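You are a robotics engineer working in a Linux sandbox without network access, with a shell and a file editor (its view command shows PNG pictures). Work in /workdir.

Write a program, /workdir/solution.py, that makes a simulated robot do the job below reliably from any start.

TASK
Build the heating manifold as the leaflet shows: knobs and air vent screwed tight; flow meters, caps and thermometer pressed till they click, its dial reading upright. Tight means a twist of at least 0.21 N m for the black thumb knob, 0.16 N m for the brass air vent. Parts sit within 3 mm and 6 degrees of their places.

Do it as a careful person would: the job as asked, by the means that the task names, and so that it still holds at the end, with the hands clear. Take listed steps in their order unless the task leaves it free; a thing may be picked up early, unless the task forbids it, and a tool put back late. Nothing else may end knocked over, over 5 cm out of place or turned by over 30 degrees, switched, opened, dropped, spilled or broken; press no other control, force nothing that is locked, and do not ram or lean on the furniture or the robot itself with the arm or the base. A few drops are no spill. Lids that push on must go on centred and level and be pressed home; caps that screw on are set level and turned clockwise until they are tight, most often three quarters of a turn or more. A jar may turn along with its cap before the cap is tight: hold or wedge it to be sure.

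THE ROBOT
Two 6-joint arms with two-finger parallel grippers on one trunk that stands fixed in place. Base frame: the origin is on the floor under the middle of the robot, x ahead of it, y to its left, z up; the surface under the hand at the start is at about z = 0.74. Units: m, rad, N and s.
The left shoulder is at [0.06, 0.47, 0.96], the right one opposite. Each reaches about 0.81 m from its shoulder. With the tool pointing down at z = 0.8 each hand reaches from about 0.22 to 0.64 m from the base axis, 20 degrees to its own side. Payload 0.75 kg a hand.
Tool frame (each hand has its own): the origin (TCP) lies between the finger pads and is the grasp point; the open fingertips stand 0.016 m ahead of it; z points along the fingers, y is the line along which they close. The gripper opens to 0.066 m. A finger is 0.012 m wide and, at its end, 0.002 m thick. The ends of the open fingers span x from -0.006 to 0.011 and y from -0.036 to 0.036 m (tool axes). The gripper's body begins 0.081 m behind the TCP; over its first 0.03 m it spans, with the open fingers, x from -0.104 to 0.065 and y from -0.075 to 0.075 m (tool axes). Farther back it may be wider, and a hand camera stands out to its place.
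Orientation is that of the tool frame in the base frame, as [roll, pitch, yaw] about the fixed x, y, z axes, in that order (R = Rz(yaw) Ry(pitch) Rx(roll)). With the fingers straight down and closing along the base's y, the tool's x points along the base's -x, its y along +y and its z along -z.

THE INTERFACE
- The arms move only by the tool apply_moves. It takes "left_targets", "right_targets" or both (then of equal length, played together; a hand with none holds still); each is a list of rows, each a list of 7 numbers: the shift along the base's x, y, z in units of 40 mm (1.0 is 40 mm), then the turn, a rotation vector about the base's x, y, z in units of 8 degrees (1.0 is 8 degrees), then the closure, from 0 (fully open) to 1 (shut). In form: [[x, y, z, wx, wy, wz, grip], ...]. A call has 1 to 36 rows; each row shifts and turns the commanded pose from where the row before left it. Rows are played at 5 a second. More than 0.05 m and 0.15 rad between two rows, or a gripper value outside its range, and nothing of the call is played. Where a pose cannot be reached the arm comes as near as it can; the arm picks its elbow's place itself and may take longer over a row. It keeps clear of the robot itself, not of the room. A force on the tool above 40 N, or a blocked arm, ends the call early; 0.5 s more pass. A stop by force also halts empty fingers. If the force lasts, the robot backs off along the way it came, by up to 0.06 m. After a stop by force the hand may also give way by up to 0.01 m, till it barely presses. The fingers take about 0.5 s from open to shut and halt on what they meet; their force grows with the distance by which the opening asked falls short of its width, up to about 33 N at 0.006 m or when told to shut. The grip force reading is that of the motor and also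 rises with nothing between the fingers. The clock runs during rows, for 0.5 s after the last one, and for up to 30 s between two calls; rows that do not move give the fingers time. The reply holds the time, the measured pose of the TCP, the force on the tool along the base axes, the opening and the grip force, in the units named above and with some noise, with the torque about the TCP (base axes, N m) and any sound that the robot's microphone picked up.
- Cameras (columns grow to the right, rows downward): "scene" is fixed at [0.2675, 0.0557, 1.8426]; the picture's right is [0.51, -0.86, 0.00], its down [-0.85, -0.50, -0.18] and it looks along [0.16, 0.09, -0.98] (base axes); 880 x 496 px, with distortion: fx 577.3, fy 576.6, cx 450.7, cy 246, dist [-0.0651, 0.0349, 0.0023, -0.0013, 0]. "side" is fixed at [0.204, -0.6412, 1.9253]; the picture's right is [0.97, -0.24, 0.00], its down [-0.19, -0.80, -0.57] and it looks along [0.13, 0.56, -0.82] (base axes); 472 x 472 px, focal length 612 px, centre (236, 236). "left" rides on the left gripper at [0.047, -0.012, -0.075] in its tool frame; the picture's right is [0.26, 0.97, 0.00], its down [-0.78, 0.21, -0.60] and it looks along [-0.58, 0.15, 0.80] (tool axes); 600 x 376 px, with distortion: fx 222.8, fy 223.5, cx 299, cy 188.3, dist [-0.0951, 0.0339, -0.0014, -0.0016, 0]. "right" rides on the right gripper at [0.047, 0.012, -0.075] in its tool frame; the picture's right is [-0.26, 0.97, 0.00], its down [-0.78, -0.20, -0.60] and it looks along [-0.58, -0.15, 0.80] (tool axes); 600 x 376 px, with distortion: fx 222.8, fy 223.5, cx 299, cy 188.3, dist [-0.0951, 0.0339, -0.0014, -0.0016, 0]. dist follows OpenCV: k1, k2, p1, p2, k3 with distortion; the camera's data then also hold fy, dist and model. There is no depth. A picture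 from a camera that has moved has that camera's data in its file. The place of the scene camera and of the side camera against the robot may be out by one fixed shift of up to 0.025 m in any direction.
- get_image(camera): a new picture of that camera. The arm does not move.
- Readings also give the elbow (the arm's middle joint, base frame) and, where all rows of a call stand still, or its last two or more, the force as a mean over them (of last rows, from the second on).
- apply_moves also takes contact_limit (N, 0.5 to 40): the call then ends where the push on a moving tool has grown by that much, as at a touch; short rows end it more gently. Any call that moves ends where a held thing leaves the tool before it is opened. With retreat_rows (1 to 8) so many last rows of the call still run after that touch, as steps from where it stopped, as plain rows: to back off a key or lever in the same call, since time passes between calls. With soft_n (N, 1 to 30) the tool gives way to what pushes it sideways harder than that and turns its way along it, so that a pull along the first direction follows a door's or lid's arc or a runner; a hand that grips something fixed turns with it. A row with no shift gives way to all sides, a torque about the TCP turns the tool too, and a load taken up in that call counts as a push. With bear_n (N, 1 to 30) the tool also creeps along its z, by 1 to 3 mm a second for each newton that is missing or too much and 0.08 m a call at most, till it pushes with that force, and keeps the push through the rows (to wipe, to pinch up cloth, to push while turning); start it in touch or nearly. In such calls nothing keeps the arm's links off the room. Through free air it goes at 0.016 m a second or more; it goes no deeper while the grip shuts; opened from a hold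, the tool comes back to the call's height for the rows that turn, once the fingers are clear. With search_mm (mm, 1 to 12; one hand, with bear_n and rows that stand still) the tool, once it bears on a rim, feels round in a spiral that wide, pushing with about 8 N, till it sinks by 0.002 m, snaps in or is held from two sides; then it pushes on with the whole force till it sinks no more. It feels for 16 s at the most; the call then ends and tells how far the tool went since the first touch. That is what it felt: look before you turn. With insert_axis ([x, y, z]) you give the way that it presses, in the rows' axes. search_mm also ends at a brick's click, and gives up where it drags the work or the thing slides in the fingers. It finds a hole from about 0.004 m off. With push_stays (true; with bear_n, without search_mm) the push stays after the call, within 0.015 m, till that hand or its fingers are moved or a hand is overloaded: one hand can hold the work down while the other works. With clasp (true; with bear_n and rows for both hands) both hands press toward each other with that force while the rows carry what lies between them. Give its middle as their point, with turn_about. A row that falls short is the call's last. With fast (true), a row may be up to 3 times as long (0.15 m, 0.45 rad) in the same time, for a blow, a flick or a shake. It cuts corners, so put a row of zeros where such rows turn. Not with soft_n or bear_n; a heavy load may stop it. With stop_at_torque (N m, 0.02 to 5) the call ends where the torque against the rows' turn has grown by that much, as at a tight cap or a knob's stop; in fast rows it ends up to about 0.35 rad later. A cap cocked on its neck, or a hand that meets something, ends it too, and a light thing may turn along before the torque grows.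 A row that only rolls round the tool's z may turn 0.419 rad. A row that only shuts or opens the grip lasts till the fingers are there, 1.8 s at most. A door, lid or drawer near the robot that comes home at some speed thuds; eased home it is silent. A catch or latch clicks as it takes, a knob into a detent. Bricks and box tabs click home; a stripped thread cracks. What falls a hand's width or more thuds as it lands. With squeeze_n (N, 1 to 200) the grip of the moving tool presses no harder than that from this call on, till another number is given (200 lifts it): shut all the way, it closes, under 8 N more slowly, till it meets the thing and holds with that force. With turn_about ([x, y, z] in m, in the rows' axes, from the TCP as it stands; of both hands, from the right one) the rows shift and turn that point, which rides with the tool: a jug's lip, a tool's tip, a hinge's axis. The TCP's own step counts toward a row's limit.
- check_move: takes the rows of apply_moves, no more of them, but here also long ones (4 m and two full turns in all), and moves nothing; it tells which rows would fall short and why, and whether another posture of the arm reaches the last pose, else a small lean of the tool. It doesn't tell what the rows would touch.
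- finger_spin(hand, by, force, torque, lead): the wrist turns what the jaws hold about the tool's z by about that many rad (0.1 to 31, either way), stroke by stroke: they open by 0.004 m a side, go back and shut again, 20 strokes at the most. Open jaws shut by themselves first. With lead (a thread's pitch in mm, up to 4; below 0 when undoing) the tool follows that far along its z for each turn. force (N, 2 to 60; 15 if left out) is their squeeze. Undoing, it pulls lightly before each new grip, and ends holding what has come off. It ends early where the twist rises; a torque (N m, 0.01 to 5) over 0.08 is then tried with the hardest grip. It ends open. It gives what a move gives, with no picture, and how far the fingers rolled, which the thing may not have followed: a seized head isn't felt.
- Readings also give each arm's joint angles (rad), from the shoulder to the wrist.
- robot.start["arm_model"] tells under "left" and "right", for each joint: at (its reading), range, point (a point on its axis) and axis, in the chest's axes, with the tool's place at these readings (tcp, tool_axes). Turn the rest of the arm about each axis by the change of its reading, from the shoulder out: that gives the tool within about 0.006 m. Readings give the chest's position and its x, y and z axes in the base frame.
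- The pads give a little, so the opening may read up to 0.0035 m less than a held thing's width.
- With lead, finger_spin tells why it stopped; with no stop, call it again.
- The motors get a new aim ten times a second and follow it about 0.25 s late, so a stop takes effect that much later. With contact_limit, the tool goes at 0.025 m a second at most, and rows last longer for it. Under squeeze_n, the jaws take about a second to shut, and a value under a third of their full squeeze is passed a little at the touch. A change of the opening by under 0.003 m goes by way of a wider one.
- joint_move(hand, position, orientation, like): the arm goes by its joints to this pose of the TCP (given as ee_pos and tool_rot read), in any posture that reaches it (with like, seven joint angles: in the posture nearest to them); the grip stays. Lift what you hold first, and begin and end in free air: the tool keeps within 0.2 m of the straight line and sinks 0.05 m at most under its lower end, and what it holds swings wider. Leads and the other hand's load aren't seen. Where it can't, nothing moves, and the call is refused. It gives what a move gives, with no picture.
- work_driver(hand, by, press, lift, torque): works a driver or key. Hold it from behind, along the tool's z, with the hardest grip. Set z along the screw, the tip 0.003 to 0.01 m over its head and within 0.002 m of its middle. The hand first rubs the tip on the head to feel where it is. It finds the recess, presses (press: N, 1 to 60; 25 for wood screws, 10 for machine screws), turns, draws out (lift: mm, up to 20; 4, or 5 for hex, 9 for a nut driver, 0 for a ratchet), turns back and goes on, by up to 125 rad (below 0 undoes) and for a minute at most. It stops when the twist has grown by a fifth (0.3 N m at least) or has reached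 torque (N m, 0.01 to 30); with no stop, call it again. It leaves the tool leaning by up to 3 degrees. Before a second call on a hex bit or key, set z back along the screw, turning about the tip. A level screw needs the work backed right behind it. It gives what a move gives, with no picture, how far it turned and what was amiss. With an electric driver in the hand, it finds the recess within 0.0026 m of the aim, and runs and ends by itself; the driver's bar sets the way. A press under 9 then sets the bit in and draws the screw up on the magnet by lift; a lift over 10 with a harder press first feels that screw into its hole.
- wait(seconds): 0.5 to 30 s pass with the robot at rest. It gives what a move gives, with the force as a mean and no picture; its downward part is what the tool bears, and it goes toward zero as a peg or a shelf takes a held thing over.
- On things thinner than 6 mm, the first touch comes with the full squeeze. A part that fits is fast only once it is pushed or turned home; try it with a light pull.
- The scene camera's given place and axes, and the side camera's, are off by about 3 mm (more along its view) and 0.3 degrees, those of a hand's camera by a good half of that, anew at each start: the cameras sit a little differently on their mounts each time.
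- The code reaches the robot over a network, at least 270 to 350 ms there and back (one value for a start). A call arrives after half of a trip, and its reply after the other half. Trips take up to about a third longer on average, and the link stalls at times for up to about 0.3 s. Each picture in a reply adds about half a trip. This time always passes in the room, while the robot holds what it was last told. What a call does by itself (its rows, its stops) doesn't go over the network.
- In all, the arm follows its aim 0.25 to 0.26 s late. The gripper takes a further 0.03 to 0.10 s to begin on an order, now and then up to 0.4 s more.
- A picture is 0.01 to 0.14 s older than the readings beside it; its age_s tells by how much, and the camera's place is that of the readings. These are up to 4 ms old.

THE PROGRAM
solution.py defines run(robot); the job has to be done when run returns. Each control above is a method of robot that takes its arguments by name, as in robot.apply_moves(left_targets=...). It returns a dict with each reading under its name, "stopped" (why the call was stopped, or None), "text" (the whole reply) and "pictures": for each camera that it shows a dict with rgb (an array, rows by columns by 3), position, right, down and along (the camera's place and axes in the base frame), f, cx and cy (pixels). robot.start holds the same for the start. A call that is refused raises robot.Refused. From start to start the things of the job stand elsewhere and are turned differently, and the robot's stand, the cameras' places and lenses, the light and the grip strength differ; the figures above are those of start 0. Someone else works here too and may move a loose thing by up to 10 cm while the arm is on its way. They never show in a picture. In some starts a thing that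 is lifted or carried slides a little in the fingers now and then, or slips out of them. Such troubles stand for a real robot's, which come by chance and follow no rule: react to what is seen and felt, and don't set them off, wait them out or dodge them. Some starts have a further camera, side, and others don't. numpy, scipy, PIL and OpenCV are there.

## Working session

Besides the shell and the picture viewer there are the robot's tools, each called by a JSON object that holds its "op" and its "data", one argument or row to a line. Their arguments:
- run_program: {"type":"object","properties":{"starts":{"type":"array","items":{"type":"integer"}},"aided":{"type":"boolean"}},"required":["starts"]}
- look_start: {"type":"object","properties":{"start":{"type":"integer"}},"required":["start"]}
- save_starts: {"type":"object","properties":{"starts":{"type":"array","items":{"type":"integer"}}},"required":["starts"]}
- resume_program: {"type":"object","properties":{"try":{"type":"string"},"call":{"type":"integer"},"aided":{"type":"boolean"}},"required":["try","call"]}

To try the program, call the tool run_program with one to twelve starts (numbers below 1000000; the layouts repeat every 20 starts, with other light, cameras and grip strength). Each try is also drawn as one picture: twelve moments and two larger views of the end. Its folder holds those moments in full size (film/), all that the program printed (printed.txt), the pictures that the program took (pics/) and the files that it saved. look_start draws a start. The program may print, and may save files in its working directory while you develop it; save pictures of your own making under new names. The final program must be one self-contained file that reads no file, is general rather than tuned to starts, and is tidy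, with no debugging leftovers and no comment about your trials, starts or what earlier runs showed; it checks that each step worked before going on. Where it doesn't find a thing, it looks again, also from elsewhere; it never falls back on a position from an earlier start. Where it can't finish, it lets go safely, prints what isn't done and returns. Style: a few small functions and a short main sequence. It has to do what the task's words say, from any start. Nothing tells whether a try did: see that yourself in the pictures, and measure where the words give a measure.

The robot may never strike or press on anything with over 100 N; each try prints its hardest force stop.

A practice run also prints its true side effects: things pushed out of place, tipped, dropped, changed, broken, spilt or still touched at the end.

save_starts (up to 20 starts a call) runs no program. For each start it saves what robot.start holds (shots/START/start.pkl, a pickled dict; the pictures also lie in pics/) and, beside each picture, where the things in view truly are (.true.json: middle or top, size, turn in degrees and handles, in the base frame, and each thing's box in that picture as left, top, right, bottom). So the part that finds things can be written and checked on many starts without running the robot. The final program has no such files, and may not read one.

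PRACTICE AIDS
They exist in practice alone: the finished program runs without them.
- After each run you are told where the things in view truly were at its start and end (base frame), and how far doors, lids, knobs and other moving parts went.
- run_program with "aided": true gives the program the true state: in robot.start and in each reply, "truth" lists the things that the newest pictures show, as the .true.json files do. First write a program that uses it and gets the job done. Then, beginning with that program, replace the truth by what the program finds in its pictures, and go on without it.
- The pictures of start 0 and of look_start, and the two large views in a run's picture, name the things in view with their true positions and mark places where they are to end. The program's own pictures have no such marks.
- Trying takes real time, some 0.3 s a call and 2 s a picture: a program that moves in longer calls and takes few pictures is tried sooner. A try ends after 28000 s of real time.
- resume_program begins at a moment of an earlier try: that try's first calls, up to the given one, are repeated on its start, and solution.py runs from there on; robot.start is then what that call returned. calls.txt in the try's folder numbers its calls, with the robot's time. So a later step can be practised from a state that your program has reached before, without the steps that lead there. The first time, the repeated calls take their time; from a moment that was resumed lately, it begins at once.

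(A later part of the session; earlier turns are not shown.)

```bash
cd /workdir && cat src/e_world.py
```

```text
# ---------------------------------------------------------------- finding things

# For each kind: the ways it may rest, each with its lean and roll in degrees and the height at which it shows best.
Rest = collections.namedtuple("Rest", "lean height roll", defaults=(0,))
RESTS = {kind: [Rest(*rest) for rest in rests] for kind, rests in {
    "plate": [(0, 14)], "rack": [(0, 18.5)], "supply bar": [(0, 31)], "return bar": [(0, 31)],
    "bridge": [(0, 15.5), (180, 9), (0, 18, 90)], "knob": [(0, 15), (90, 20), (180, 12)],
    "vent": [(0, 42), (90, 15), (180, 36)], "flow meter": [(0, 48), (0, 24), (95, 12), (55, 25)],
    "insert": [(0, 18), (74, 12), (90, 12), (180, 13)], "cap": [(0, 25), (90, 15), (180, 25)],
    "thermometer": [(0, DIAL), (61, 18), (90, 20), (180, 14)],
}.items()}
BASES, BARS = ("plate", "rack"), ("supply bar", "return bar")
SLENDER = ("vent", "flow meter", "insert", "cap")
ROUND = (*SLENDER, "knob", "thermometer")


def stencils(canvas, reach):
    """For each colour of a painted model, weights that count it inside the model and against it around."""
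    inside = (canvas != NOTHING).astype(np.uint8)
    ring = cv2.dilate(inside, None, iterations=reach) - cv2.dilate(inside, None)
    areas = np.bincount(canvas.ravel(), minlength=NOTHING)[:NOTHING]
    for colour in np.flatnonzero(areas):
        share = np.sqrt(areas[colour]) / np.sqrt(areas).sum()
        yield colour, np.float32(share * ((canvas == colour) / areas[colour] - 0.7 * ring / max(ring.sum(), 1)))


def on_grid(points):
    return (points[..., 1::-1] - GRID[0, 0, ::-1]) / CELL


def dial_turn(view, place):
    """The turn of a thermometer's frame that lays its x axis through the top of the dial.

    Six figures stand round the dial, 60 degrees apart; the needle, at room temperature, tells them apart.
    """
    angles, radii = np.meshgrid(np.arange(360) * DEG, np.arange(4, 12.5, 0.5))
    points = np.dstack([radii * np.cos(angles), radii * np.sin(angles), np.full(radii.shape, DIAL)]) * MM
    logs = cv2.remap(view.logs, np.float32(view.project(apply(place, points))), None, cv2.INTER_LINEAR)
    ink, redness = -logs[4:, :, 0].mean(0), (logs[..., 0] - logs[..., 1]).mean(0)
    tops = np.angle(ink @ np.exp(6j * angles[0])) / 6 + np.arange(6) * 60 * DEG
    needle = np.exp(25 * (np.cos(angles[0] - tops[:, None] - 81 * DEG) - 1))
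    return pose(turn=(0, 0, tops[(needle @ redness).argmax()]))


class Thing:
    """Something on the bench: its pose, how surely it was seen there, and what it is mounted on, if it is."""

    def __init__(self, kind, place):
        self.kind, self.place, self.model = kind, place, MODELS[kind]
        self.score, self.base = 0.0, None

    @property
    def middle(self):
        return apply(self.place, self.model.middle)

    @property
    def upright(self):
        return self.place[2, 2] > np.cos(12 * DEG)

    @property
    def heights(self):
        """How high it reaches over each cell of the grid."""
        canvas = np.zeros(GRID.shape[:2], np.float32)
        for _, corners in self.model.posed(self.place):
            fill(canvas, on_grid(corners), corners[:, 2].max() - BENCH)
        return canvas

    def doubt(self, across):
        """Covariance of its pose: small in height and lean if it stands on the bench."""
        stands, lifted = abs(self.place[2, 2]) > np.cos(12 * DEG), apply(self.place, self.model.feet)[:, 2].min() > BENCH + 3 * MM
        height, lean = (across / 1.5, 2.3 * across) if not stands else (6, 2) if lifted else (0.3, 0.3)
        return wobble(self.place, self.model.middle, across, height, lean, 0 if self.kind in ROUND else 0.7 * across)

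    def clashes(self, other):
        def inside(a, b):
            return (b.model.depths(apply(inverse(b.place) @ a.place, a.model.core)) < 0).any()
        return np.linalg.norm(self.middle - other.middle) < 0.3 and (inside(self, other) or inside(other, self))

    def colours_in(self, view, place):
        """How well the picture's colours agree with the model's."""
        pixels = view.project(apply(place, self.model.corners))
        low, high = np.clip([pixels.min(0) - 7, pixels.max(0) + 8], [(0, 0), (1, 1)], [view.size - 1, view.size]).astype(int)
        canvas = self.model.paint((high - low)[::-1], lambda points: view.project(points) - low, place)
        materials = view.materials[:, low[1]:high[1], low[0]:high[0]]
        agreement = sum((stencil * materials[colour]).sum() for colour, stencil in stencils(canvas, 5)) / 255
        if self.kind in BARS:
            spots = np.array([[(x, end * y, BAR_HEIGHT) for x in range(-10, 11, 2) for end in (1, -1)] for y in (104, 111)])
            logs = cv2.remap(view.logs, np.float32(view.project(apply(place, spots * MM))), None, cv2.INTER_LINEAR)
            redness = np.mean((logs[0] - logs[1]) @ (1, 0, -1))
            agreement += 0.3 * np.tanh(5 * redness) * (1 if self.kind == "supply bar" else -1)
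        return agreement

    def examine(self, views, doubt):
        """Fits the model in the views that show it best; each one narrows down the pose for the next."""
        core = apply(self.place, self.model.core[::7])
        worth = np.array([view.sharpness(core).mean() * view.sees(core).mean() ** 2 for view in views])
        if self.kind in SLENDER:
            sights = unit(np.array([view.camera[:3, 3] for view in views]) - self.middle)
            worth *= 0.1 + ramp(np.linalg.norm(np.cross(sights, self.place[:3, 2]), axis=1), 0.2, 0.55)
        noise, marks, self.score = spread(1.5, 1.5, 0.4, 0.3), [], 0.0
        for index in np.argsort(-worth)[:4]:
            if worth[index] < 0.12 * worth.max() + 1e-3 or marks and max(marks)[0] < 0.16 + 0.08 * len(marks):
                break
            fit = Fit(views[index], self.model, self.place, doubt + noise)
            marks.append((fit.score, self.colours_in(views[index], fit.place), np.sqrt(worth[index])))
            if fit.score > 0.35:
                self.place = nudged(self.place, doubt @ np.linalg.solve(doubt + noise, difference(fit.place, self.place)))
                weight = fit.information @ np.linalg.inv(np.eye(6) + noise @ fit.information)
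                doubt = doubt @ np.linalg.inv(np.eye(6) + weight @ doubt)
        if marks:
            marks = np.array(marks)
            edges, colours = np.average(marks[:, :2], 0, marks[:, 2])
            self.score = edges * (0.5 + 0.7 * colours)
        if self.kind == "thermometer" and self.score > 0.3 and self.place[2, 2] > 0.3:
            view = views[worth.argmax()]
            self.place = self.place @ dial_turn(view, Fit(view, self.model, self.place, noise).place)
        return self


def resting(model, lean, yaw, roll=0):
    """The pose of a model that rests on the plane z = 0 with its middle over the origin."""
    place = pose(turn=(0, 0, yaw)) @ pose(turn=(roll * DEG, lean * DEG, 0))
    place[:3, 3] = -np.r_[apply(place, model.middle)[:2], apply(place, model.feet)[:, 2].min()]
    return place


def layer(views, height, colours):
    """How much each of these colours shows at this height over the bench, as a mean over the views."""
    points, size = level(height), GRID.shape[1::-1]
    totals, weights = {colour: 0 for colour in colours}, 1e-4
    for view in views:
        weight = np.float32(view.sharpness(points.reshape(-1, 3))).reshape(points.shape[:2])
        weight, pixels = cv2.resize(cv2.erode(weight, None), size), cv2.resize(np.float32(view.project(points)), size)
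        weights += weight
        for colour in colours:
            totals[colour] += weight * cv2.remap(view.materials[colour], pixels, None, cv2.INTER_LINEAR)
    return {colour: total / weights / 255 for colour, total in totals.items()}


def surroundings(view, plate):
    """The cells of large pale things that are not of the job, and how high the leaflets and the wall stand."""
    grey = layer([view], 0, [GREY])[GREY]
    pale = cv2.morphologyEx(np.uint8((grey > 0.62) & (plate.heights == 0)), cv2.MORPH_CLOSE, None, iterations=4)
    foreign = cv2.dilate(cv2.erode(pale, None, iterations=20), None, iterations=22) > 0
    leaflets = np.logical_and.accumulate(foreign[::-1])[::-1]
    wall = np.logical_or.accumulate((np.median(grey, axis=0) > 0.2) & (GRID[0, :, 1] > 0.55))
    return foreign | wall, np.float32(2 * CELL * np.cumsum(leaflets, axis=0) + wall)


def proposals(views, kind, rest, unlikely):
    """Things of this kind that may rest on the bench, the likeliest first."""
    model, size = MODELS[kind], np.ptp(MODELS[kind].corners, axis=0).max()
    stride = 2 if size > 0.2 else 1
    colours = {colour: cv2.resize(shown, None, fx=1 / stride, fy=1 / stride, interpolation=cv2.INTER_AREA)
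               for colour, shown in layer(views, rest.height, set(model.colour)).items()}
    cells = cv2.resize(GRID, None, fx=1 / stride, fy=1 / stride, interpolation=cv2.INTER_AREA)
    count, half = 1 if kind in ROUND and rest.lean in (0, 180) else int(12 + 240 * size), int(0.6 * size / CELL / stride) + 6
    places = [resting(model, rest.lean, yaw, rest.roll) for yaw in np.arange(count) * 2 * np.pi / count]
    best, which = np.zeros(cells.shape[:2], np.float32), np.zeros(cells.shape[:2], int)
    for index, place in enumerate(places):
        canvas = model.paint((2 * half + 1,) * 2, lambda points: points[:, 1::-1] / CELL / stride + half, place,
                             rest.height * MM if count == 1 else np.inf)
        score = sum(cv2.filter2D(colours[colour], -1, stencil) for colour, stencil in stencils(canvas, 4 // stride))
        which[score > best], best = index, np.maximum(best, score)
    peaks = np.argwhere((best > 0.12) & (best == cv2.dilate(best, None, iterations=4 // stride)))
    best[np.broadcast_to(unlikely, GRID.shape[:2])[::stride, ::stride]] *= 0.4
    for i, j in peaks[np.argsort(-best[tuple(peaks.T)])]:
        yield Thing(kind, pose((*cells[i, j], BENCH)) @ places[which[i, j]])


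def candidates(views, kind, count, known, foreign, propped):
    """The likeliest things of this kind beside the known ones, each examined as resting flat or as propped on something."""
    floor = np.max([thing.heights for thing in known if thing.kind in BASES] + [0 * GRID[..., 0]], axis=0)
    unlikely = np.any([thing.heights > 0 for thing in known if thing.kind != "rack"] + [foreign], axis=0)
    for rest in RESTS[kind]:
        free = (thing for thing in proposals(views, kind, rest, unlikely)
                if propped or not any(thing.clashes(other) for other in known if other.kind not in BASES))
        for thing in itertools.islice(free, count + (3 if rest.lean or rest.roll or propped else 9)):
            cells = thing.heights > 0
            thing.place = raised(thing.place, 0.6 * np.percentile(floor[cells], 50 if kind in ROUND else 90) + 8 * MM * propped)
            thing.examine(views, wobble(thing.place, thing.model.middle, 4, 8, 11, 3 * (kind not in ROUND)) if propped else thing.doubt(3.5))
            thing.score *= (1 - 0.3 * foreign[cells].mean()) * (1 if thing.upright else 0.93) * (1 - 0.2 * propped)
            yield thing


def find(views, wanted, known, foreign, hints=()):
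    """As many of the wanted kinds as the views show, beside the known things; hints tell where to look first."""
    hints, found = [thing.examine(views, thing.doubt(2.5)) for thing in hints], []

    def missing(kind):
        return wanted.count(kind) - sum(thing.kind == kind for thing in found)

    def admit(things, least):
        for thing in sorted(things, key=lambda thing: -thing.score):
            if thing.score > least and missing(thing.kind) and not any(thing.clashes(other) for other in found if other.kind not in BASES):
                found.append(thing)

    admit(hints, 0.55)
    for stage in (BASES, BARS, ("bridge",), ROUND):
        seen = [hint for hint in hints if hint.kind in stage]
        for propped, least in ((False, 0.42), (True, 0.3)):
            seen += [thing for kind in filter(missing, stage)
                     for thing in candidates(views, kind, missing(kind), known + found, foreign, propped)]
            admit(seen, least)
    return found
```

```bash
cd /workdir && cat src/g_skills.py
```

```text
# ---------------------------------------------------------------- the bench and the way over it

# Where each hand looks from to see the whole bench: x, y (mm), heading, tilt. The first two show the plate.
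TOURS = {
    "right": [(380, -50, 50, 15), (440, -90, 85, 15), (570, -150, 0, 20), (450, -350, 90, 20), (410, -250, 120, -10),
              (250, -250, 90, -10), (210, -100, 0, -10)],
    "left": [(380, 220, -40, 15), (470, 230, -90, 20), (530, 100, -30, 20), (530, 350, 30, -10), (490, 400, 60, -10),
             (530, 400, 30, 5), (290, 350, -30, -10), (250, 350, 0, 5), (210, 250, 0, 5)],
}
TOUR_HEIGHT, PLATFORM_EDGE, PLATFORM_HEIGHT = 910, 0.18, 0.094
OPEN_AIR = Ground(np.full(GRID.shape[:2], 0.125, np.float32))


def within_reach(arm, tool):
    while arm.joints_for(tool)[2] < 0.5:
        tool = nudged(tool, np.r_[0.005 * unit(arm.shoulder - apply(tool, (0, 0, -WRIST_TO_TOOL))), 0, 0, 0])
    return tool


def travel(arm, goal, ground, load=()):
    """Rises, swings over at the lowest height that clears everything, and comes down on the goal."""
    start, routes = arm.tool, []
    points = np.vstack([hand_points(20, round(arm.opening)), hand_points(20, round(arm.gap)), *load])
    for rise in np.arange(0.025, 0.2, 0.02):
        up, over = (within_reach(arm, raised(tool, max(goal[2, 3] + rise - tool[2, 3], 0))) for tool in (start, goal))
        middle = swing(arm.joints_for(up), arm.joints_for(over))
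        sagged = pose((0, 0, -0.02)) @ arm.tool_at(middle)
        routes.append((min(ground.crowding(sagged, points).max(), 9), up, middle, over))
    _, up, middle, over = min(routes[::-1 if routes[-1][0] == 9 else 1], key=lambda route: route[0])
    arm.follow(np.r_[arm.joints_for(straight(start, up)), middle[:1], middle, middle[-1:], arm.joints_for(straight(over, goal))])
    if np.linalg.norm(arm.tool[:3, 3] - goal[:3, 3]) > 0.06:
        raise Trouble(f"the {arm.name} hand fell short")


def park(arm):
    """Takes the arm out of the other's way and out of the scene camera's sight."""
    goal = grasp((10, -arm.side * 230, 1000), arm.side * 101, 0)
    if np.linalg.norm(arm.tool[:3, 3] - goal[:3, 3]) > 0.08:
        travel(arm, goal, OPEN_AIR)


class Bench:
    """What stands where, in the frame of the scene camera."""

    def __init__(self, robot):
        self.robot, self.arms = robot, [Arm(robot, name) for name in TOURS]
        self.plate, self.fixed, self.loose, self.camera_lift = None, [], [], 0.0
        self.visits, self.glimpses = [], []

    def thing(self, kind):
        return next((thing for thing in self.fixed if thing.kind == kind), None)

    def goal(self, step):
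        base = self.thing(step.base)
        place = base.place if base else self.goal(next(other for other in STEPS if other.kind == step.base))
        return place @ pose(np.array(step.seat) * MM)

    def count_in(self, thing, step, offset=(0,) * 6):
        """Takes the part as mounted."""
        thing.place, thing.base = nudged(self.goal(step), offset), self.thing(step.base)
        self.loose.remove(thing)
        self.fixed.append(thing)

    def ground(self, without=(), covered_by=None):
        """The heights of all things but these; what a part will cover once it is in place does not count."""
        heights = np.max([self.scenery] + [thing.heights for thing in self.fixed + self.loose if thing not in without], axis=0)
        if covered_by:
            heights = np.where(covered_by.heights > 0, np.minimum(heights, covered_by.place[2, 3] - BENCH), heights)
        return Ground(np.float32(heights))

    def assembly(self, base):
        """One model of the base and all that is mounted on it."""
        parts = [thing for thing in self.fixed if thing is base or thing.base is base]
        return Model([(colour, *(apply(inverse(base.place) @ thing.place, ring * MM) / MM for ring in rings))
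                      for thing in parts for colour, *rings in thing.model.solids], 3)

    def in_view(self, view, base=None, *but):
        """The view, aware of the mounted things that may hide something."""
        view.occluders += [(thing.model, thing.place) for thing in self.fixed
                           if thing.base and thing.base is not base and thing not in (base, *but)]
        return view

    def overview(self):
        """A picture from above with both arms out of the way. The first one also places the plate."""
        for arm in self.arms:
            park(arm)
        picture = self.robot.get_image(camera="scene")["pictures"]["scene"]
        if not self.plate:
            view, model = View(picture, camera_of(picture)), MODELS["plate"]
            guesses = itertools.islice(proposals([view], "plate", RESTS["plate"][0], False), 6)
            fit = max((Fit(view, model, guess.place @ turn, spread(5, 12, 0.3, 2)) for guess in guesses for turn in turns((0, 180))),
                      key=lambda fit: fit.score - 0.1 * (fit.place[0, 0] < 0), default=None)
            if not fit or fit.score < 0.35:
                raise Trouble("no base plate in sight")
            self.camera_lift = BENCH - fit.place[2, 3]
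            self.plate = Thing("plate", pose((*fit.place[:2, 3], BENCH), (0, 0, yaw_of(fit.place))))
            self.fixed.append(self.plate)
            self.foreign, self.scenery = surroundings(View(picture, raised(view.camera, self.camera_lift)), self.plate)
        return View(picture, raised(camera_of(picture), self.camera_lift))

    def tour(self, arm):
        """Pictures of the whole bench from one hand; those that show the plate calibrate the arm."""
        shots, model, place = [], self.assembly(self.plate), self.plate.place
        arm.gap = FULL_OPENING
        for x, y, heading, tilt in TOURS[arm.name]:
            travel(arm, grasp((x, y, TOUR_HEIGHT), heading, tilt), OPEN_AIR)
            picture = arm.look().picture
            arm.find_fingers(picture)
            shots.append((picture, arm.joints))
            fit = Fit(self.in_view(arm.view(*shots[-1]), self.plate), model, place, arm.vagueness(arm.joints, place[:3, 3]))
            if fit.score > 0.4 and fit.share > 0.25:
                arm.learn(arm.joints, place, fit)
        park(arm)
        return [arm.view(*shot) for shot in shots]

    def survey(self, index):
        """Finds the parts of this step and of the later ones."""
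        views = [self.overview()] + [view for arm in self.arms for view in self.tour(arm)] + self.glimpses
        platform = GRID[:, 0, 0] < PLATFORM_EDGE + np.mean([arm.errors[12] for arm in self.arms])
        self.scenery[platform], self.foreign[platform] = PLATFORM_HEIGHT, True
        wanted = [step.kind for step in STEPS[index:]] + ["rack"] * (not self.thing("rack"))
        found = find([self.in_view(view) for view in views], wanted, self.fixed, self.foreign, self.loose)
        self.fixed += [thing for thing in found if thing.kind == "rack"]
        self.loose, self.glimpses = [thing for thing in found if thing.kind != "rack"], []


# ---------------------------------------------------------------- looking closely

def sight(bench, arm, thing, place, across):
    """Where the hand's camera sees a loose part that should be near this place."""
    view = bench.in_view(arm.look())
    doubt = Thing(thing.kind, place).doubt(across / 2) + spread(across, across / 2, 0.3, 0.3 * (thing.kind not in ROUND))
    shifts = (0, 0.042, -0.042) if thing.kind in BARS else (0,)
    fits = [Fit(view, thing.model, place @ pose((0, shift, 0)), doubt) for shift in shifts]
    if fits[0].score < max(0.26, *(fit.score - 0.02 for fit in fits)):
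        bench.glimpses.append(view)
        raise Trouble(f"the {thing.kind} is not where it was")
    return fits[0].place


def check_hold(arm, shift=0.4, turn=0.25):
    """Learns from a picture how the part sits in the hand; returns the view.

    The part is taken to have moved by about so many millimetres and degrees, unless the picture clearly shows that it slid.
    """
    view, thing, tool = arm.look(), arm.move.thing, arm.tool
    carry = lever(tool[:3, :3] @ (arm.held[:3, 3] - PAD)) @ np.kron(np.eye(2), tool[:3, :3])
    turn, fits = 2.5 if arm.payload else turn, []
    for handicap, shifts, angles in ((0, (shift, shift / 2, shift), (turn,) * 3), (0.13, (3, 0.7, 3), (1.5, 7, 1.5)), (0.2, (6, 2, 6), (6, 12, 6))):
        doubt = np.diag(np.square(np.r_[np.multiply(shifts, MM), np.multiply(angles, DEG)]))
        fit = Fit(view, thing.model, tool @ arm.held, carry @ doubt @ carry.T)
        fits.append((fit.score - handicap, fit))
    score, fit = max(fits, key=lambda pair: pair[0])
    if score < 0.18:
        raise Trouble(f"the {thing.kind} does not sit well in the hand")
    arm.held = inverse(tool) @ fit.place @ (dial_turn(view, fit.place) if thing.kind == "thermometer" and arm.move.direct else np.eye(4))
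    view.occluders.append((thing.model, fit.place))
    return view


def site_in(view, bench, arm, step):
    """Where this view shows the place of the step's part, or None if it does not show it well."""
    base = bench.thing(step.base)
    doubt = arm.vagueness(arm.joints, base.place[:3, 3]) + spread(1.2, 1.8, 0.3, 0.2)
    fit = Fit(bench.in_view(view, base), bench.assembly(base), base.place, doubt)
    miss = difference(fit.place, base.place)
    if fit.score > 0.3 and miss @ np.linalg.solve(doubt, miss) < 25:
        return fit.place @ pose(np.array(step.seat) * MM)


def check_seat(bench, arm, thing, step):
    """Makes sure that the part sits in its place, if need be from farther off, and counts it as mounted."""
    goal, (across, lean, yaw) = bench.goal(step), (0.7, 2, 0) if thing.kind in ROUND else (2, 1, 1.5)
    for _ in range(3):
        view = arm.look()
        view.occluders.append((thing.model, goal))
        seen = site_in(view, bench, arm, step)
        seen = goal if seen is None else seen
        view = bench.in_view(arm.view(view.picture, arm.joints))
        fit = Fit(view, thing.model, raised(seen, 2 * MM), spread(across, 4, lean, yaw))
        miss, empty = difference(fit.place, seen), thing.kind == "insert" and Fit(view, OPEN_PORT, seen, spread(0.5, 0.5, 0.1, 0)).score
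        if fit.score > max(0.28, empty) and abs(miss[2]) < 3.5 * MM and np.hypot(*miss[:2]) < 4 * MM and np.linalg.norm(miss[3:]) < 7 * DEG:
            return bench.count_in(thing, step, miss * ON_THE_LEVEL * (thing.kind not in ROUND))
        arm.slide(within_reach(arm, raised(arm.tool, 0.02)), still=2)
    raise Trouble(f"the {thing.kind} does not sit in its place")


# ---------------------------------------------------------------- handling

def roomy_gap(ground, tool, width):
    """How wide the fingers may open at this pose."""
    wide = min(width + 24, FULL_OPENING)
    return wide if ground.crowding(tool[None], hand_points(width, wide))[0] < 1 else width + GAP


def approach(bench, arm, thing, grip, gap):
    """Brings the open fingers round the part; returns the part's pose as this hand sees it."""
    for other in bench.arms:
        if other is not arm:
            park(other)
    arm.gap = gap
    travel(arm, raised(thing.place @ grip, 0.055), bench.ground())
    place = sight(bench, arm, thing, thing.place, 4)
    for height in (0.038, 0.012):
        arm.creep(raised(place @ grip, height), PAD)
    place = sight(bench, arm, thing, place, 1.5)
    arm.settle(place @ grip, PAD, across=0.9)
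    return place


def shut(arm, kind, width):
    arm.set_fingers(0, squeeze_n=12 if kind == "bridge" else 200)
    if abs(arm.opening - width) > 4.5:
        raise Trouble(f"the fingers missed the {kind}")


def pick(bench, move):
    """Lifts the part."""
    arm, thing = move.arm, move.thing
    place = approach(bench, arm, thing, move.grip, roomy_gap(bench.ground([thing]), thing.place @ move.grip, move.width))
    shut(arm, thing.kind, move.width)
    arm.move, arm.held, arm.payload = move, inverse(arm.tool) @ place, BAR_WEIGHT * (thing.kind in BARS)
    arm.slide(within_reach(arm, raised(arm.tool, 0.05)), 0.012, still=2)
    if not arm.holds:
        raise Trouble(f"the {thing.kind} slipped")
    check_hold(arm, 1.5, 0.5 if thing.upright else 3)


def let_go(arm, gap):
    """Opens the fingers and draws them up and away."""
    arm.set_fingers(gap, squeeze_n=200)
    arm.move, arm.payload = None, 0.0
    arm.slide(within_reach(arm, raised(arm.tool, 0.045)), 0.012)


def carry(bench, arm, place):
    """Takes the part over the place; a heavy one a little short of it, because the arm mends a miss best outwards."""
    thing, short = arm.move.thing, 1.7 * MM * arm.payload * unit(arm.shoulder - place[:3, 3]) * (1, 1, 0)
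    travel(arm, pose(short) @ place @ inverse(arm.held), bench.ground([thing]), [apply(arm.held, thing.model.points[::5])])


def lower(arm, place, height):
    """Lowers the part to so many millimetres above the place; tells how high above it the part then is."""
    arm.creep(raised(place, height * MM) @ inverse(arm.held), arm.held[:3, 3], 0.005, still=2)
    return difference(arm.tool @ arm.held, place)[2] / MM


def touch_down(arm, place, heights):
    """Lowers the part through these heights above the place till something bears it."""
    for height in heights:
        lower(arm, place, height)
        if arm.push > TOUCH:
            return arm.ease()


def lay_flat(arm, thing):
    """Lowers a bridge that stands slanted on its end onto its feet; it turns between the pads while the hand rights itself."""
    tool, foot = arm.tool, pose(min(apply(thing.place, thing.model.corners), key=lambda corner: corner[2]))
    fall = unit(np.cross(thing.place[:3, 2], (0, 0, 1))) * np.arccos(thing.place[2, 2])
    righting, pads = np.cross((0, 0, 1), tool[:3, 2]), apply(tool, PAD)

    def tipped(share):
        return foot @ pose(turn=share * fall) @ inverse(foot)
    tools = [pose(apply(tipped(0.9 * share), pads), 0.7 * share ** 2 * righting) @ pose(-pads) @ tool for share in eased(12)]
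    arm.follow(arm.joints_for([raised(tool, -5 * MM) for tool in [tool, *tools]]), still=2)
    thing.place = tipped(1) @ thing.place


def set_down(bench, arm, place):
    """Puts the part on the bench."""
    thing, width = arm.move.thing, arm.move.width
    carry(bench, arm, raised(place, 0.035))
    with contextlib.suppress(Trouble):
        check_hold(arm)
    arm.settle(raised(place, 0.012) @ inverse(arm.held), arm.held[:3, 3], across=2)
    touch_down(arm, place, range(4, -16, -3))
    thing.place = nudged(place, difference(arm.tool @ arm.held, place) * ON_THE_LEVEL)
    if thing.kind == "bridge" and abs(thing.place[2, 2]) < 0.5 and abs(arm.held[1, 1]) > 0.9:
        lay_flat(arm, thing)
    arm.set_fingers(width + 3)
    let_go(arm, roomy_gap(bench.ground([thing]), arm.tool, width))
    bench.visits.append(place)
    if thing.upright:
        thing.place = nudged(thing.place, difference(sight(bench, arm, thing, thing.place, 2.5), thing.place) * ON_THE_LEVEL)


def put_down_here(arm):
    """Lowers the part onto whatever lies below it."""
    thing = arm.move.thing
    thing.place = arm.tool @ arm.held
    touch_down(arm, thing.place, range(-6, -200, -6))
    thing.place = arm.tool @ arm.held


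def offer(bench, arm, step, turn):
    """Brings the part just over its mate, by pictures that show both; returns its place as this hand sees it."""
    place = bench.goal(step) @ turn
    for height in (22, 13):
        lower(arm, place, step.mouth + height)
        seen = site_in(check_hold(arm), bench, arm, step)
        place = place if seen is None else seen @ turn
    return place


def press(arm):
    """Presses down harder and harder; tells whether it clicked. Each joint is led by what it gives, so the hand keeps its line."""
    start = arm.joints
    last = rest = arm.chain(start)[0]
    with contextlib.suppress(Trouble):
        for force in (8, 14, 20, 26):
            if not arm.clicked:
                aim = arm.chain(start - arm.give(start) * force)[0]
                arm.play_rows([difference(aim, last) / 3] * 3 + [np.zeros(6)] * 2)
                last = aim
        arm.play_rows([difference(rest, last) / 3] * 3)
    return arm.clicked


def insert(bench, arm, step, turn):
    """Lowers the part onto its mate and presses it home if it clicks; failing that, looks again and tries a little to the side."""
    arm.clicked = False
    carry(bench, arm, raised(bench.goal(step) @ turn, (step.mouth + 40) * MM))
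    for shift in [(0, 0), (0, 0), (0, 2), (0, -2), (2, 0), (-2, 0)]:
        place = nudged(offer(bench, arm, step, turn), np.r_[shift, 0, 0, 0, 0] * MM)
        arm.settle(raised(place, (step.mouth + 7) * MM) @ inverse(arm.held), arm.held[:3, 3], upward=3.5)
        lower(arm, place, step.mouth + 2)
        entered = lower(arm, place, step.mouth - 7) < step.mouth - 2.5 and lower(arm, place, step.rest) < step.within
        if (arm.clicked or entered and press(arm)) if step.kind in CLICKING else entered:
            return
        arm.slide(within_reach(arm, raised(arm.tool, 0.05)), 0.012)
    raise Trouble(f"the {step.kind} does not go in")


def swivel(arm, angle, rise=0.0, **options):
    """Turns the hand about the upright through its pads; tells whether the torque stopped it."""
    pads, shares = pose(apply(arm.tool, PAD)), eased(int(abs(angle) / 8) + 1)
    tools = [pads @ pose((0, 0, rise * share), (0, 0, angle * share * DEG)) @ inverse(pads) @ arm.tool for share in shares]
    return arm.follow(arm.joints_for(tools), **options)


def screw(bench, thing):
    """Turns the part clockwise, stroke by stroke, till two strokes running meet the torque; returns the arm."""
    (point, width, *_), stops = HOLDS[thing.kind][0], 0
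    arm, tilt, heading, stroke = best_stroke(bench, thing)
    thing.place, grip = pose(thing.place[:3, 3]), grasp(point, heading, tilt)
    place = approach(bench, arm, thing, grip, width + 14)
    for _ in range(3600 // stroke + 8):
        arm.settle(place @ grip, PAD, across=1.5, upward=3.5, tries=3)
        if abs(arm.miss(place @ grip, PAD)[2]) > 5 * MM:
            continue
        shut(arm, thing.kind, width)
        height = arm.tool[2, 3]
        stopped = swivel(arm, -stroke, -3 * MM, still=2, stop_at_torque=TORQUES[thing.kind])
        turn = (30 - yaw_of(arm.tool @ inverse(grip)) / DEG) % 360 - 30
        stops = stops + 1 if stopped and (not stops or turn < 25) else 0
        if stops == 2:
            swivel(arm, -10, still=2)
            let_go(arm, width + 14)
            return arm
        if arm.tool[2, 3] > height + 3 * MM:
            arm.slide(raised(arm.tool, height - arm.tool[2, 3]), still=2)
        arm.set_fingers(width + 14)
        swivel(arm, turn, (place @ grip)[2, 3] + 3 * MM - arm.tool[2, 3])
        fit = Fit(bench.in_view(arm.look()), thing.model, place, spread(1.5, 1, 0.3, 0))
        if fit.score < 0.23:
            raise Trouble(f"the {thing.kind} is off its thread")
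        place = pose(fit.place[:3, 3])
    raise Trouble(f"the {thing.kind} does not get tight")
```

```bash
cd /workdir && cat src/f_plan.py src/h_main.py
```

```text
# ---------------------------------------------------------------- planning

# The leaflet's steps: the part, what it goes on and where (mm), and three heights above that place: where the
# part first meets its mate, where it has surely entered, and where it rests before it is pressed or screwed home.
Step = collections.namedtuple("Step", "kind base seat mouth within rest")
STEPS = [*(Step(kind, "plate", (x, 0, SADDLE_TOP), 12, 3.5, -2) for kind, x in zip(BARS, (SLOT, -SLOT))),
         *(Step("bridge", "plate", (0, y, 47), 22, 12.5, -1) for y in (SADDLE, -SADDLE)),
         *(Step("knob", "plate", (0, y, 62), 14, 10, 4) for y in (SADDLE, -SADDLE)),
         Step("vent", "supply bar", (0, PORTS[4], 32), 12, 8.5, 3),
         *(Step("flow meter", "supply bar", (0, y, 31), 13, 8, 1) for y in PORTS[3::-1]),
         *(Step("insert", "return bar", (0, y, 31), 13, 7.5, 2) for y in PORTS[3::-1]),
         *(Step("cap", "return bar", (0, y, 30.5), 30, 18, 1) for y in PORTS[3::-1]),
         Step("thermometer", "return bar", (0, PORTS[4], 31), 13, 8, 1)]
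TORQUES = {"knob": 0.28, "vent": 0.22}
CLICKING = ("flow meter", "cap", "thermometer")

# The ways to hold each part: where the pads go (mm), the opening there, the fingers' tilts, how far they
# stay back, their headings and their sideways leans. A makeshift hold only serves to shift or turn a part.
Hold = collections.namedtuple("Hold", "point width tilts back headings leans makeshift", defaults=(0, (0,), (0,), False))
ANY, UPRIGHT = range(0, 360, 10), (-10, 0, 10, 18, 25, 31, 36, 41, 45, 49)
STEEP, ACROSS = (-56, -50, -44, 44, 50, 56, 62), (-115, -90, -65, 65, 90, 115)
FROM_BELOW = (-143, -137, -131, -125, 137, 143, 149, 165, 180)


def makeshift(tilts, *stations):
    """Holds on a part that has fallen over, each at a height along its axis and with an opening."""
    return [Hold((0, 0, height), width, tilts, back, makeshift=True) for height, width, back in stations]


def endwise(length):
    """The hold from end to end, for a part that has rolled against something."""
    return Hold((0, 0, length / 2), length, (0,), 4, leans=(-90, 90), makeshift=True)


HOLDS = {
    **dict.fromkeys(BARS, [Hold((0, 0, 42), 21, UPRIGHT[:9], headings=range(0, 360, 30))]),
    "bridge": [Hold((0, 0, 13.5), 20, UPRIGHT), Hold((0, 0, 19.5), 20, UPRIGHT[:8:2], makeshift=True),
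               *(Hold((x, 0, 13.5), 20, UPRIGHT[1:8:2], makeshift=True) for x in (-38, -22, 22, 38)),
               Hold((0, 0, 15), 20, (0, 18), leans=(-20, -10, 10, 20), makeshift=True), *makeshift(FROM_BELOW, (7.5, 20, 4)),
               Hold((0, 0, 11), 8, (-41, -36, -31, 0, 36, 41, 45, 49), 4, leans=(90,), makeshift=True)],
    "knob": [Hold((0, 0, 16), 29, UPRIGHT), Hold((0, 0, 12), 29, STEEP, 4.5), Hold((0, 0, 20), 29, UPRIGHT, makeshift=True),
             *makeshift(ACROSS, (12, 29, 3)), *makeshift(FROM_BELOW, (9, 29, 4)), endwise(18)],
    "vent": [Hold((0, 0, 48), 29, UPRIGHT), Hold((0, 0, 44), 29, STEEP, 4.5), *makeshift(FROM_BELOW, (32, 29, 4.5)),
             *makeshift(ACROSS, (33, 29, 3), (33, 28, 11), (14, 18, 3), (6, 10, 4))],
    "flow meter": [Hold((0, 0, 29), 19, UPRIGHT), Hold((0, 0, 46), 15, UPRIGHT), Hold((0, 0, 46), 15, STEEP, 4.5),
                   *makeshift(ACROSS, (22, 19, 4), (42, 15, 5)), endwise(58)],
    "insert": [Hold((0, 0, 25), 18, UPRIGHT), Hold((0, 0, 18), 18, STEEP, 4.5), *makeshift(ACROSS, (17, 18, 4.5)),
               *makeshift(FROM_BELOW, (14, 18, 4)), endwise(27)],
    "cap": [Hold((0, 0, 28), 28, UPRIGHT), Hold((0, 0, 33), 28, UPRIGHT[7:]), Hold((0, 0, 25), 28, STEEP, 4.5),
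            *makeshift(ACROSS, (18, 28, 3)), *makeshift(FROM_BELOW, (16, 28, 4.5), (7, 28, 2)), endwise(35)],
    "thermometer": [Hold((0, 0, 29), 35, UPRIGHT, headings=range(0, 360, 15))],
    "fallen thermometer": [*makeshift(UPRIGHT + STEEP + ACROSS, (27, 35, 4)), *makeshift(FROM_BELOW, (24.5, 35, 4), (12, 13, 3))],
}
PAD, GAP = np.array([3.5, 0, 8]) * MM, 10
JOINT_LIMITS = np.array([(-1.5, -1.6, 0.42, -2.4, 0.18, -2.98), (1.7, 1.2, 2.9, 2.4, 2.12, 2.98)])
MARGINS, CROWDING = (0, 1, 2, 5), np.array([np.inf, 4, 1.2, 0.3, 0])

Move = collections.namedtuple("Move", "cost thing router arm grip width direct")


def grasp(point, heading, tilt, back=0, lean=0):
    """The tool's pose with the pads at a point (mm), or so far back from it, tilted towards the heading."""
    tool = np.eye(4)
    tool[:3, :3] = about(2, heading * DEG) @ about(0, lean * DEG) @ about(1, np.pi - tilt * DEG)
    tool[:3, 3] = np.array(point) * MM - tool[:3, :3] @ (PAD + (0, 0, back * MM))
    return tool


def turns(angles):
    return np.array([pose(turn=(0, 0, angle * DEG)) for angle in angles])


def symmetries(kind):
    return turns((0, 180) if kind == "bridge" else (0,) if kind in (*BARS, "thermometer") else ANY)


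@functools.lru_cache(None)
def grips(kind):
    """Tool poses in the part's frame, a row for each way and a column for each symmetry; each row's opening and makeshift."""
    rows = [(symmetries(kind) @ grasp(hold.point, heading, tilt, hold.back, lean), hold.width, hold.makeshift)
            for hold in HOLDS[kind] for heading, tilt, lean in itertools.product(hold.headings, hold.tilts, hold.leans)]
    return tuple(np.array(column) for column in zip(*rows))


@functools.lru_cache(None)
def hand_points(width, opening):
    """Points on the hand as it shuts from the opening to the width; its body is taken a little large."""
    def sheet(half_width, *profile):
        line = np.vstack([np.linspace(a, b, int(np.hypot(*np.subtract(a, b)) / 12) + 2) for a, b in zip(profile, profile[1:])])
        return [(x, y, z) for x, z in line for y in np.linspace(-half_width, half_width, half_width // 7 + 2)]

    body = (sheet(31, (69, -113), (69, -64), (30, -64)) + sheet(79, (36, -125), (36, -77), (-36, -77), (-36, -125))
            + sheet(36, (-36, -77), (-110, -77), (-110, -164)) + sheet(40, (44, -125), (44, -235)))
    fingers = Model(finger_model(opening, True).solids, 9)
    tips = finger_model(width).corners
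    return np.float32(np.vstack([np.array(body) * MM, fingers.points, np.unique(fingers.corners, axis=0), tips[tips[:, 2] > -5 * MM]]))


class Ground:
    """How high things stand over each cell, widened by each of the margins."""

    def __init__(self, heights):
        self.heights = heights
        discs = [cv2.getStructuringElement(cv2.MORPH_ELLIPSE, (2 * cells + 1,) * 2) for cells in MARGINS]
        self.widened = np.dstack([cv2.dilate(heights, disc) for disc in discs]) + np.float32(BENCH)

    def crowding(self, poses, points):
        """For each pose, the cost of how near the points that ride with it come to things; a light touch costs more."""
        points = apply_each(np.float32(poses), np.float32(points))
        column, row = np.moveaxis(np.clip(on_grid(points) + 0.5, 0, np.array(GRID.shape[1::-1]) - 1).astype(int), -1, 0)
        clearance = (points[..., 2:] - self.widened[row, column]).min(1)
        return np.minimum(CROWDING[(clearance > 2 * MM).sum(1)], 3 + CROWDING[(clearance > -1.5 * MM).sum(1)])


def strain(arm, tools):
    """How awkward each pose is for the arm: infinite where it cannot take it."""
    joints = arm.joints_for(tools)
    _, _, elbow, twist, pitch, roll = np.moveaxis(joints, -1, 0)
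    room = np.minimum(joints - JOINT_LIMITS[0], JOINT_LIMITS[1] - joints).min(-1)
    cost = np.interp(elbow, (0.42, 0.6, 0.8, 1.1), (3, 2.5, 1.3, 0)) + np.interp(pitch, (0.2, 0.45), (1.2, 0)) + 0.5 * twist ** 2
    cost += np.interp(room, (0, 0.12), (2.5, 0)) + 0.06 * roll ** 2 + 3 * (1 + tools[..., 2, 2]) + 20 * tools[..., 2, 1] ** 2
    return np.where((room > 0) & (tools[..., 2, 2] < -0.42) & (np.abs(tools[..., 2, 1]) < 0.37), cost, np.inf)


def burden(arm, tools):
    """How hard it is to carry a bar over each pose: that takes a bent elbow and all the shoulder has."""
    joints = arm.joints_for(pose((0, 0, 0.1)) @ tools)
    load = np.abs(arm.loads(joints, BAR_WEIGHT)[..., 1]) - SHOULDER_STRENGTH
    return np.interp(joints[..., 2], (0.55, 0.75, 0.95), (20, 4, 0)) + np.interp(load, (1, 2, 3.3), (0, 2, 15))


def effort(arm, tools, width, ground, gap=GAP):
    """The cost of bringing the hand straight down to each pose and shutting it there; more where that went wrong before."""
    above = tools.copy()
    above[:, 2, 3] += 0.05
    cost = (strain(arm, tools) + strain(arm, above)) / 2
    for mishap in arm.mishaps:
        alike = (tools[:, :3, :3] * mishap[:3, :3]).sum((1, 2)) - 3
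        cost += 2.5 * np.exp(3 * alike - np.sum(np.square((tools[:, :2, 3] - mishap[:2, 3]) / 0.025), axis=1))
    possible = np.isfinite(cost)
    cost[possible] += ground.crowding(tools[possible], hand_points(width, width + gap))
    return cost


class Router:
    """Finds how to move a part to its goal: at once, or by way of a free spot on the bench."""

    def __init__(self, bench, thing, goal, ignoring=()):
        self.bench, self.thing, self.goal = bench, thing, goal
        self.kind = "fallen thermometer" if thing.kind == "thermometer" and not thing.upright else thing.kind
        self.ground = bench.ground([thing, *ignoring], Thing(thing.kind, goal))

    def effort(self, arm, tools, width):
        return effort(arm, tools, width, self.ground) + (burden(arm, tools) if self.kind in BARS else 0)

    def efforts(self, place):
        """The cost of each grip at this place: by arm, way and symmetry."""
        tools, widths, makeshifts = grips(self.kind)
        costs = np.full((len(self.bench.arms),) + tools.shape[:2], np.inf)
        tools = place @ tools
        for (index, arm), width in itertools.product(enumerate(self.bench.arms), set(widths)):
            some = (widths == width)[:, None] & (tools[..., 2, 2] < -0.42) & (np.abs(tools[..., 2, 1]) < 0.37)
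            costs[index, some] = self.effort(arm, tools[some], width)
        costs[:, makeshifts] += np.inf if place is self.goal else 1
        return costs

    def lifts(self, place):
        """Like efforts, but a bar also costs where it is too heavy for the shoulder, most of all if that would have to rise."""
        costs = self.efforts(place)
        for index, arm in enumerate(self.bench.arms if self.kind in BARS else ()):
            here, there = (arm.joints_for(end @ grips(self.kind)[0]) for end in (place, self.goal))
            excess = np.abs(arm.loads(here, BAR_WEIGHT)[..., 1]) - SHOULDER_STRENGTH
            costs[index] += np.interp(excess, (-1.2, -0.2, 0.5, 3), (0, 1.5, 15, 40)) * np.where(there[..., 1] > here[..., 1], 0.3, 1)
        return costs

    def hindrance(self, direct):
        """The cost of the best grip where the part rests and, if it is to go there, of the best one at its goal."""
        return self.efforts(self.thing.place).min() + (self.efforts(self.goal).min() if direct and self.thing.upright else 0)

    def attitudes(self):
        """How the part may be put down, and at what cost: upright or, if it has fallen over, halfway there or still as it lies."""
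        rests = [(0, 0, 2)]
        if not self.thing.upright and self.kind not in BARS:
            lies = min(RESTS[self.thing.kind], key=lambda rest: abs(resting(self.thing.model, rest.lean, 0, rest.roll)[2, 2] - self.thing.place[2, 2]))
            rests += [(88 if self.kind == "bridge" else 100, 0, 6), (lies.lean, lies.roll, 12)]
        for lean, roll, cost in rests:
            for yaw in range(0, 360, 30 if len(symmetries(self.kind)) < 3 or lean % 180 else 360):
                yield resting(self.thing.model, lean, yaw * DEG, roll), cost

    def spots(self):
        """Poses on roomy parts of the bench, each with the cost of that spot."""
        home = apply(self.bench.plate.place, (-0.16, 0, 0))
        room = cv2.distanceTransform(np.uint8((self.ground.heights == 0) & ~self.bench.foreign), cv2.DIST_L2, 5) * CELL
        centres = level(0)[::2, ::2].reshape(-1, 3)
        centres = centres[centres[:, 0] > home[0] - 0.06]
        for attitude, cost in self.attitudes():
            feet = centres[:, None] + apply(attitude, self.thing.model.points[::5])
            column, row = np.moveaxis(np.clip(on_grid(feet), 0, np.array(room.shape[::-1]) - 1).astype(int), -1, 0)
            clearance = room[row, column].min(1)
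            ample = 0.02 if self.kind in BARS else 0.085 if self.kind == "bridge" and abs(attitude[2, 2]) < 0.5 else 0.045
            costs = cost + 60 * np.maximum(ample - clearance, 0)
            costs += np.where(clearance > 8 * MM, 3 * np.linalg.norm(centres - home, axis=1), np.inf)
            for visit in [self.thing.place, *self.bench.visits]:
                alike = np.trace(visit[:3, :3].T @ attitude[:3, :3]) > 2.8 or self.kind in ROUND and abs(visit[2, 2] * attitude[2, 2]) > 0.9
                costs += 3 * alike * (np.linalg.norm(centres - apply(visit, self.thing.model.middle), axis=1) < 0.05)
            for _ in range(8):
                centre = centres[costs.argmin()]
                if np.isfinite(costs.min()):
                    yield pose(centre) @ attitude, costs.min()
                costs[np.linalg.norm(centres - centre, axis=1) < 0.07] = np.inf

    def best(self, arrival, direct, enough=6.5):
        """The cheapest destination, given a function that tells the costs of the ways to arrive at one."""
        costs, place = arrival(self.goal) if direct else np.array([np.inf]), self.goal
        if costs.min() > enough:
            last = self.efforts(self.goal).min(2)
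            routes = [(arrival(spot) + cost, spot) for spot, cost in self.spots()]
            for first, spot in sorted(routes, key=lambda route: route[0].min()):
                if first.min() < costs.min():
                    whole = first + min((self.lifts(spot).min(2) + last).min(), 16)
                    costs, place = (whole, spot) if whole.min() < costs.min() else (costs, place)
        return costs.min(), np.unravel_index(costs.argmin(), costs.shape), place

    def move(self, direct=True):
        """The next move of the part from where it rests."""
        first = self.lifts(self.thing.place)
        if np.isinf(first.min()):
            return Move(np.inf, self.thing, self, None, None, None, direct)
        cost, way, place = self.best(lambda place: first.min(2) + self.efforts(place).min(2), direct)
        tools, widths, _ = grips(self.kind)
        arm, row = way if np.isfinite(cost) else (0, 0)
        return Move(cost, self.thing, self, self.bench.arms[arm], tools[row, first[arm, row].argmin()], widths[row],
                    place is self.goal)

    def drop_off(self, arm, direct):
        """Where to take the part as it sits in the hand, and how turned."""
        choices, grip = symmetries(self.kind), inverse(arm.held)
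        cost, way, place = self.best(lambda place: self.effort(arm, place @ choices @ grip, arm.move.width), direct, 12)
        if np.isinf(cost):
            raise Trouble(f"nowhere to put the {self.thing.kind}")
        return place, choices[way]


def shut_in(bench, index):
    """The loose parts that no hand could take any more once this step is done."""
    step, later = STEPS[index], [step.kind for step in STEPS[index + 1:]]
    for thing in bench.loose:
        if thing.kind in later and np.linalg.norm(thing.middle - bench.goal(step)[:3, 3]) < 0.25:
            router = Router(bench, thing, bench.goal(step), bench.loose)
            now = router.efforts(thing.place).min()
            router.ground = Ground(np.maximum(router.ground.heights, Thing(step.kind, router.goal).heights))
            if router.efforts(thing.place).min() > max(now + 1, 4.5):
                yield thing


def next_move(bench, index):
    """What to move next for this step: its own part, or one that is in the way or would be shut in."""
    step = STEPS[index]
    goal = raised(bench.goal(step), max(step.rest, 0) * MM)

    def aside(thing):
        its_step = next(later for later in STEPS[index:] if later.kind == thing.kind)
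        return Router(bench, thing, bench.goal(its_step)).move(direct=False)

    def hindering(move):
        own = move is moves[0]
        hindrance, ends = move.router.hindrance(own), [move.thing.middle] + [goal[:3, 3]] * own
        near = sorted((thing for thing in bench.loose if thing is not move.thing and hindrance > 5),
                      key=lambda thing: np.linalg.norm(thing.middle - ends, axis=1).min())[:5]

        def helps(things):
            return Router(bench, move.thing, goal, things).hindrance(own) < hindrance - 2.5
        return [thing for thing in near if helps([thing])] or (near[:2] if np.isinf(hindrance) and helps(near) else [])

    endangered = list(shut_in(bench, index))
    own = [thing for thing in bench.loose if thing.kind == step.kind]
    if not own:
        raise Trouble(f"no {step.kind} in sight")
    moves = [min((Router(bench, thing, goal).move() for thing in [thing for thing in own if thing in endangered] or own),
                 key=lambda move: move.cost)]
    ways = [Thing(step.kind, raised(place, height * MM)) for place in (moves[0].thing.place, goal) for height in range(0, 60, 12)]
    obstacles = [thing for thing in bench.loose if thing in endangered or any(thing.clashes(way) for way in ways)]
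    for _ in range(3):
        obstacles = [thing for thing in obstacles + hindering(moves[-1]) if all(thing is not move.thing for move in moves)]
        if not obstacles:
            break
        moves, obstacles = moves + [min(map(aside, obstacles), key=lambda move: move.cost)], []
    moves = [move for move in moves if np.isfinite(move.cost)]
    if not moves:
        raise Trouble(f"no way to take the {step.kind}")
    return moves[-1]


def best_stroke(bench, thing):
    """The arm, the fingers' tilt and heading, and the angle that turn this screw the farthest at one stroke."""
    (point, width, tilts, *_), options = HOLDS[thing.kind][0], []
    ground, headings = bench.ground([thing]), np.arange(-200, 201, 10)
    for arm, tilt in itertools.product(bench.arms, tilts[1:]):
        tools = np.array([grasp(thing.place[:3, 3] / MM + point, heading, tilt) for heading in headings])
        costs = effort(arm, tools, width, ground, 14)
        for first, last in itertools.combinations(range(len(headings)), 2):
            if 3 <= last - first <= 18:
                options.append((costs[first:last + 1].max() + 30 / (last - first), arm, tilt, headings[last], 10 * (last - first)))
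    cost, *stroke = min(options, key=lambda option: option[0])
    if np.isinf(cost):
        raise Trouble(f"no room to turn the {thing.kind}")
    return stroke


# ---------------------------------------------------------------- the job

MOVES_PER_TRY, TRIES_PER_STEP = 8, 8


def mount(bench, arm, step, turn):
    """Puts the held part in its place; a click tells that it is home."""
    thing, width = arm.move.thing, arm.move.width
    insert(bench, arm, step, turn)
    arm.move, thing.place = None, raised(bench.goal(step), max(step.rest, 0) * MM) @ turn
    if thing.kind in CLICKING:
        bench.count_in(thing, step)
    let_go(arm, roomy_gap(bench.ground([thing], thing), arm.tool, width))


def bring(bench, index):
    """Moves parts till the step's own is in its place; returns that part and the arm that brought it."""
    for _ in range(MOVES_PER_TRY):
        move = next_move(bench, index)
        pick(bench, move)
        place, turn = move.router.drop_off(move.arm, move.direct)
        if place is move.router.goal:
            mount(bench, move.arm, STEPS[index], turn)
            return move.thing, move.arm
        set_down(bench, move.arm, place @ turn)
        if not move.thing.upright:
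            bench.survey(index)
    raise Trouble("the parts keep getting in the way")


def do_step(bench, index):
    step = STEPS[index]
    if step.kind in TORQUES:
        begun = [thing for thing in bench.loose if thing.kind == step.kind and thing.upright
                 and np.linalg.norm(difference(thing.place, bench.goal(step))[:3] * (2, 2, 1)) < 9 * MM]
        thing = begun[0] if begun else bring(bench, index)[0]
        arm = screw(bench, thing)
    else:
        thing, arm = bring(bench, index)
    if step.kind not in CLICKING:
        check_seat(bench, arm, thing, step)


def free_hands(bench):
    """Stands on the bench what a hand still holds, and takes both hands clear."""
    for arm in bench.arms:
        for _ in range(2):
            with contextlib.suppress(Trouble, bench.robot.Refused):
                if arm.holds:
                    place, turn = arm.move.router.drop_off(arm, direct=False)
                    set_down(bench, arm, place @ turn)
        with contextlib.suppress(Trouble, bench.robot.Refused):
            if arm.holds:
                put_down_here(arm)
        for _ in range(2):
            with contextlib.suppress(Trouble, bench.robot.Refused):
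                if not arm.gap:
                    let_go(arm, min(arm.opening + GAP, FULL_OPENING))
                park(arm)


def see_through(bench, index):
    """Does a step and tells whether it worked. After trouble it looks over the whole bench again and tries anew."""
    bench.visits = []
    for attempt in range(TRIES_PER_STEP):
        try:
            if attempt or not index:
                bench.survey(index)
            do_step(bench, index)
        except (Trouble, bench.robot.Refused) as trouble:
            print(f"Step {index + 1}, {STEPS[index].kind}: {trouble}")
            for arm in bench.arms:
                arm.mishaps.append(arm.tool)
            free_hands(bench)
        if sum(bool(thing.base) for thing in bench.fixed) > index:
            return True
    return False


def run(robot):
    bench = Bench(robot)
    for index in range(len(STEPS)):
        if not see_through(bench, index):
            print("Not done:", ", ".join(step.kind for step in STEPS[index:]))
            return
    free_hands(bench)
    print("The manifold is built.")
```

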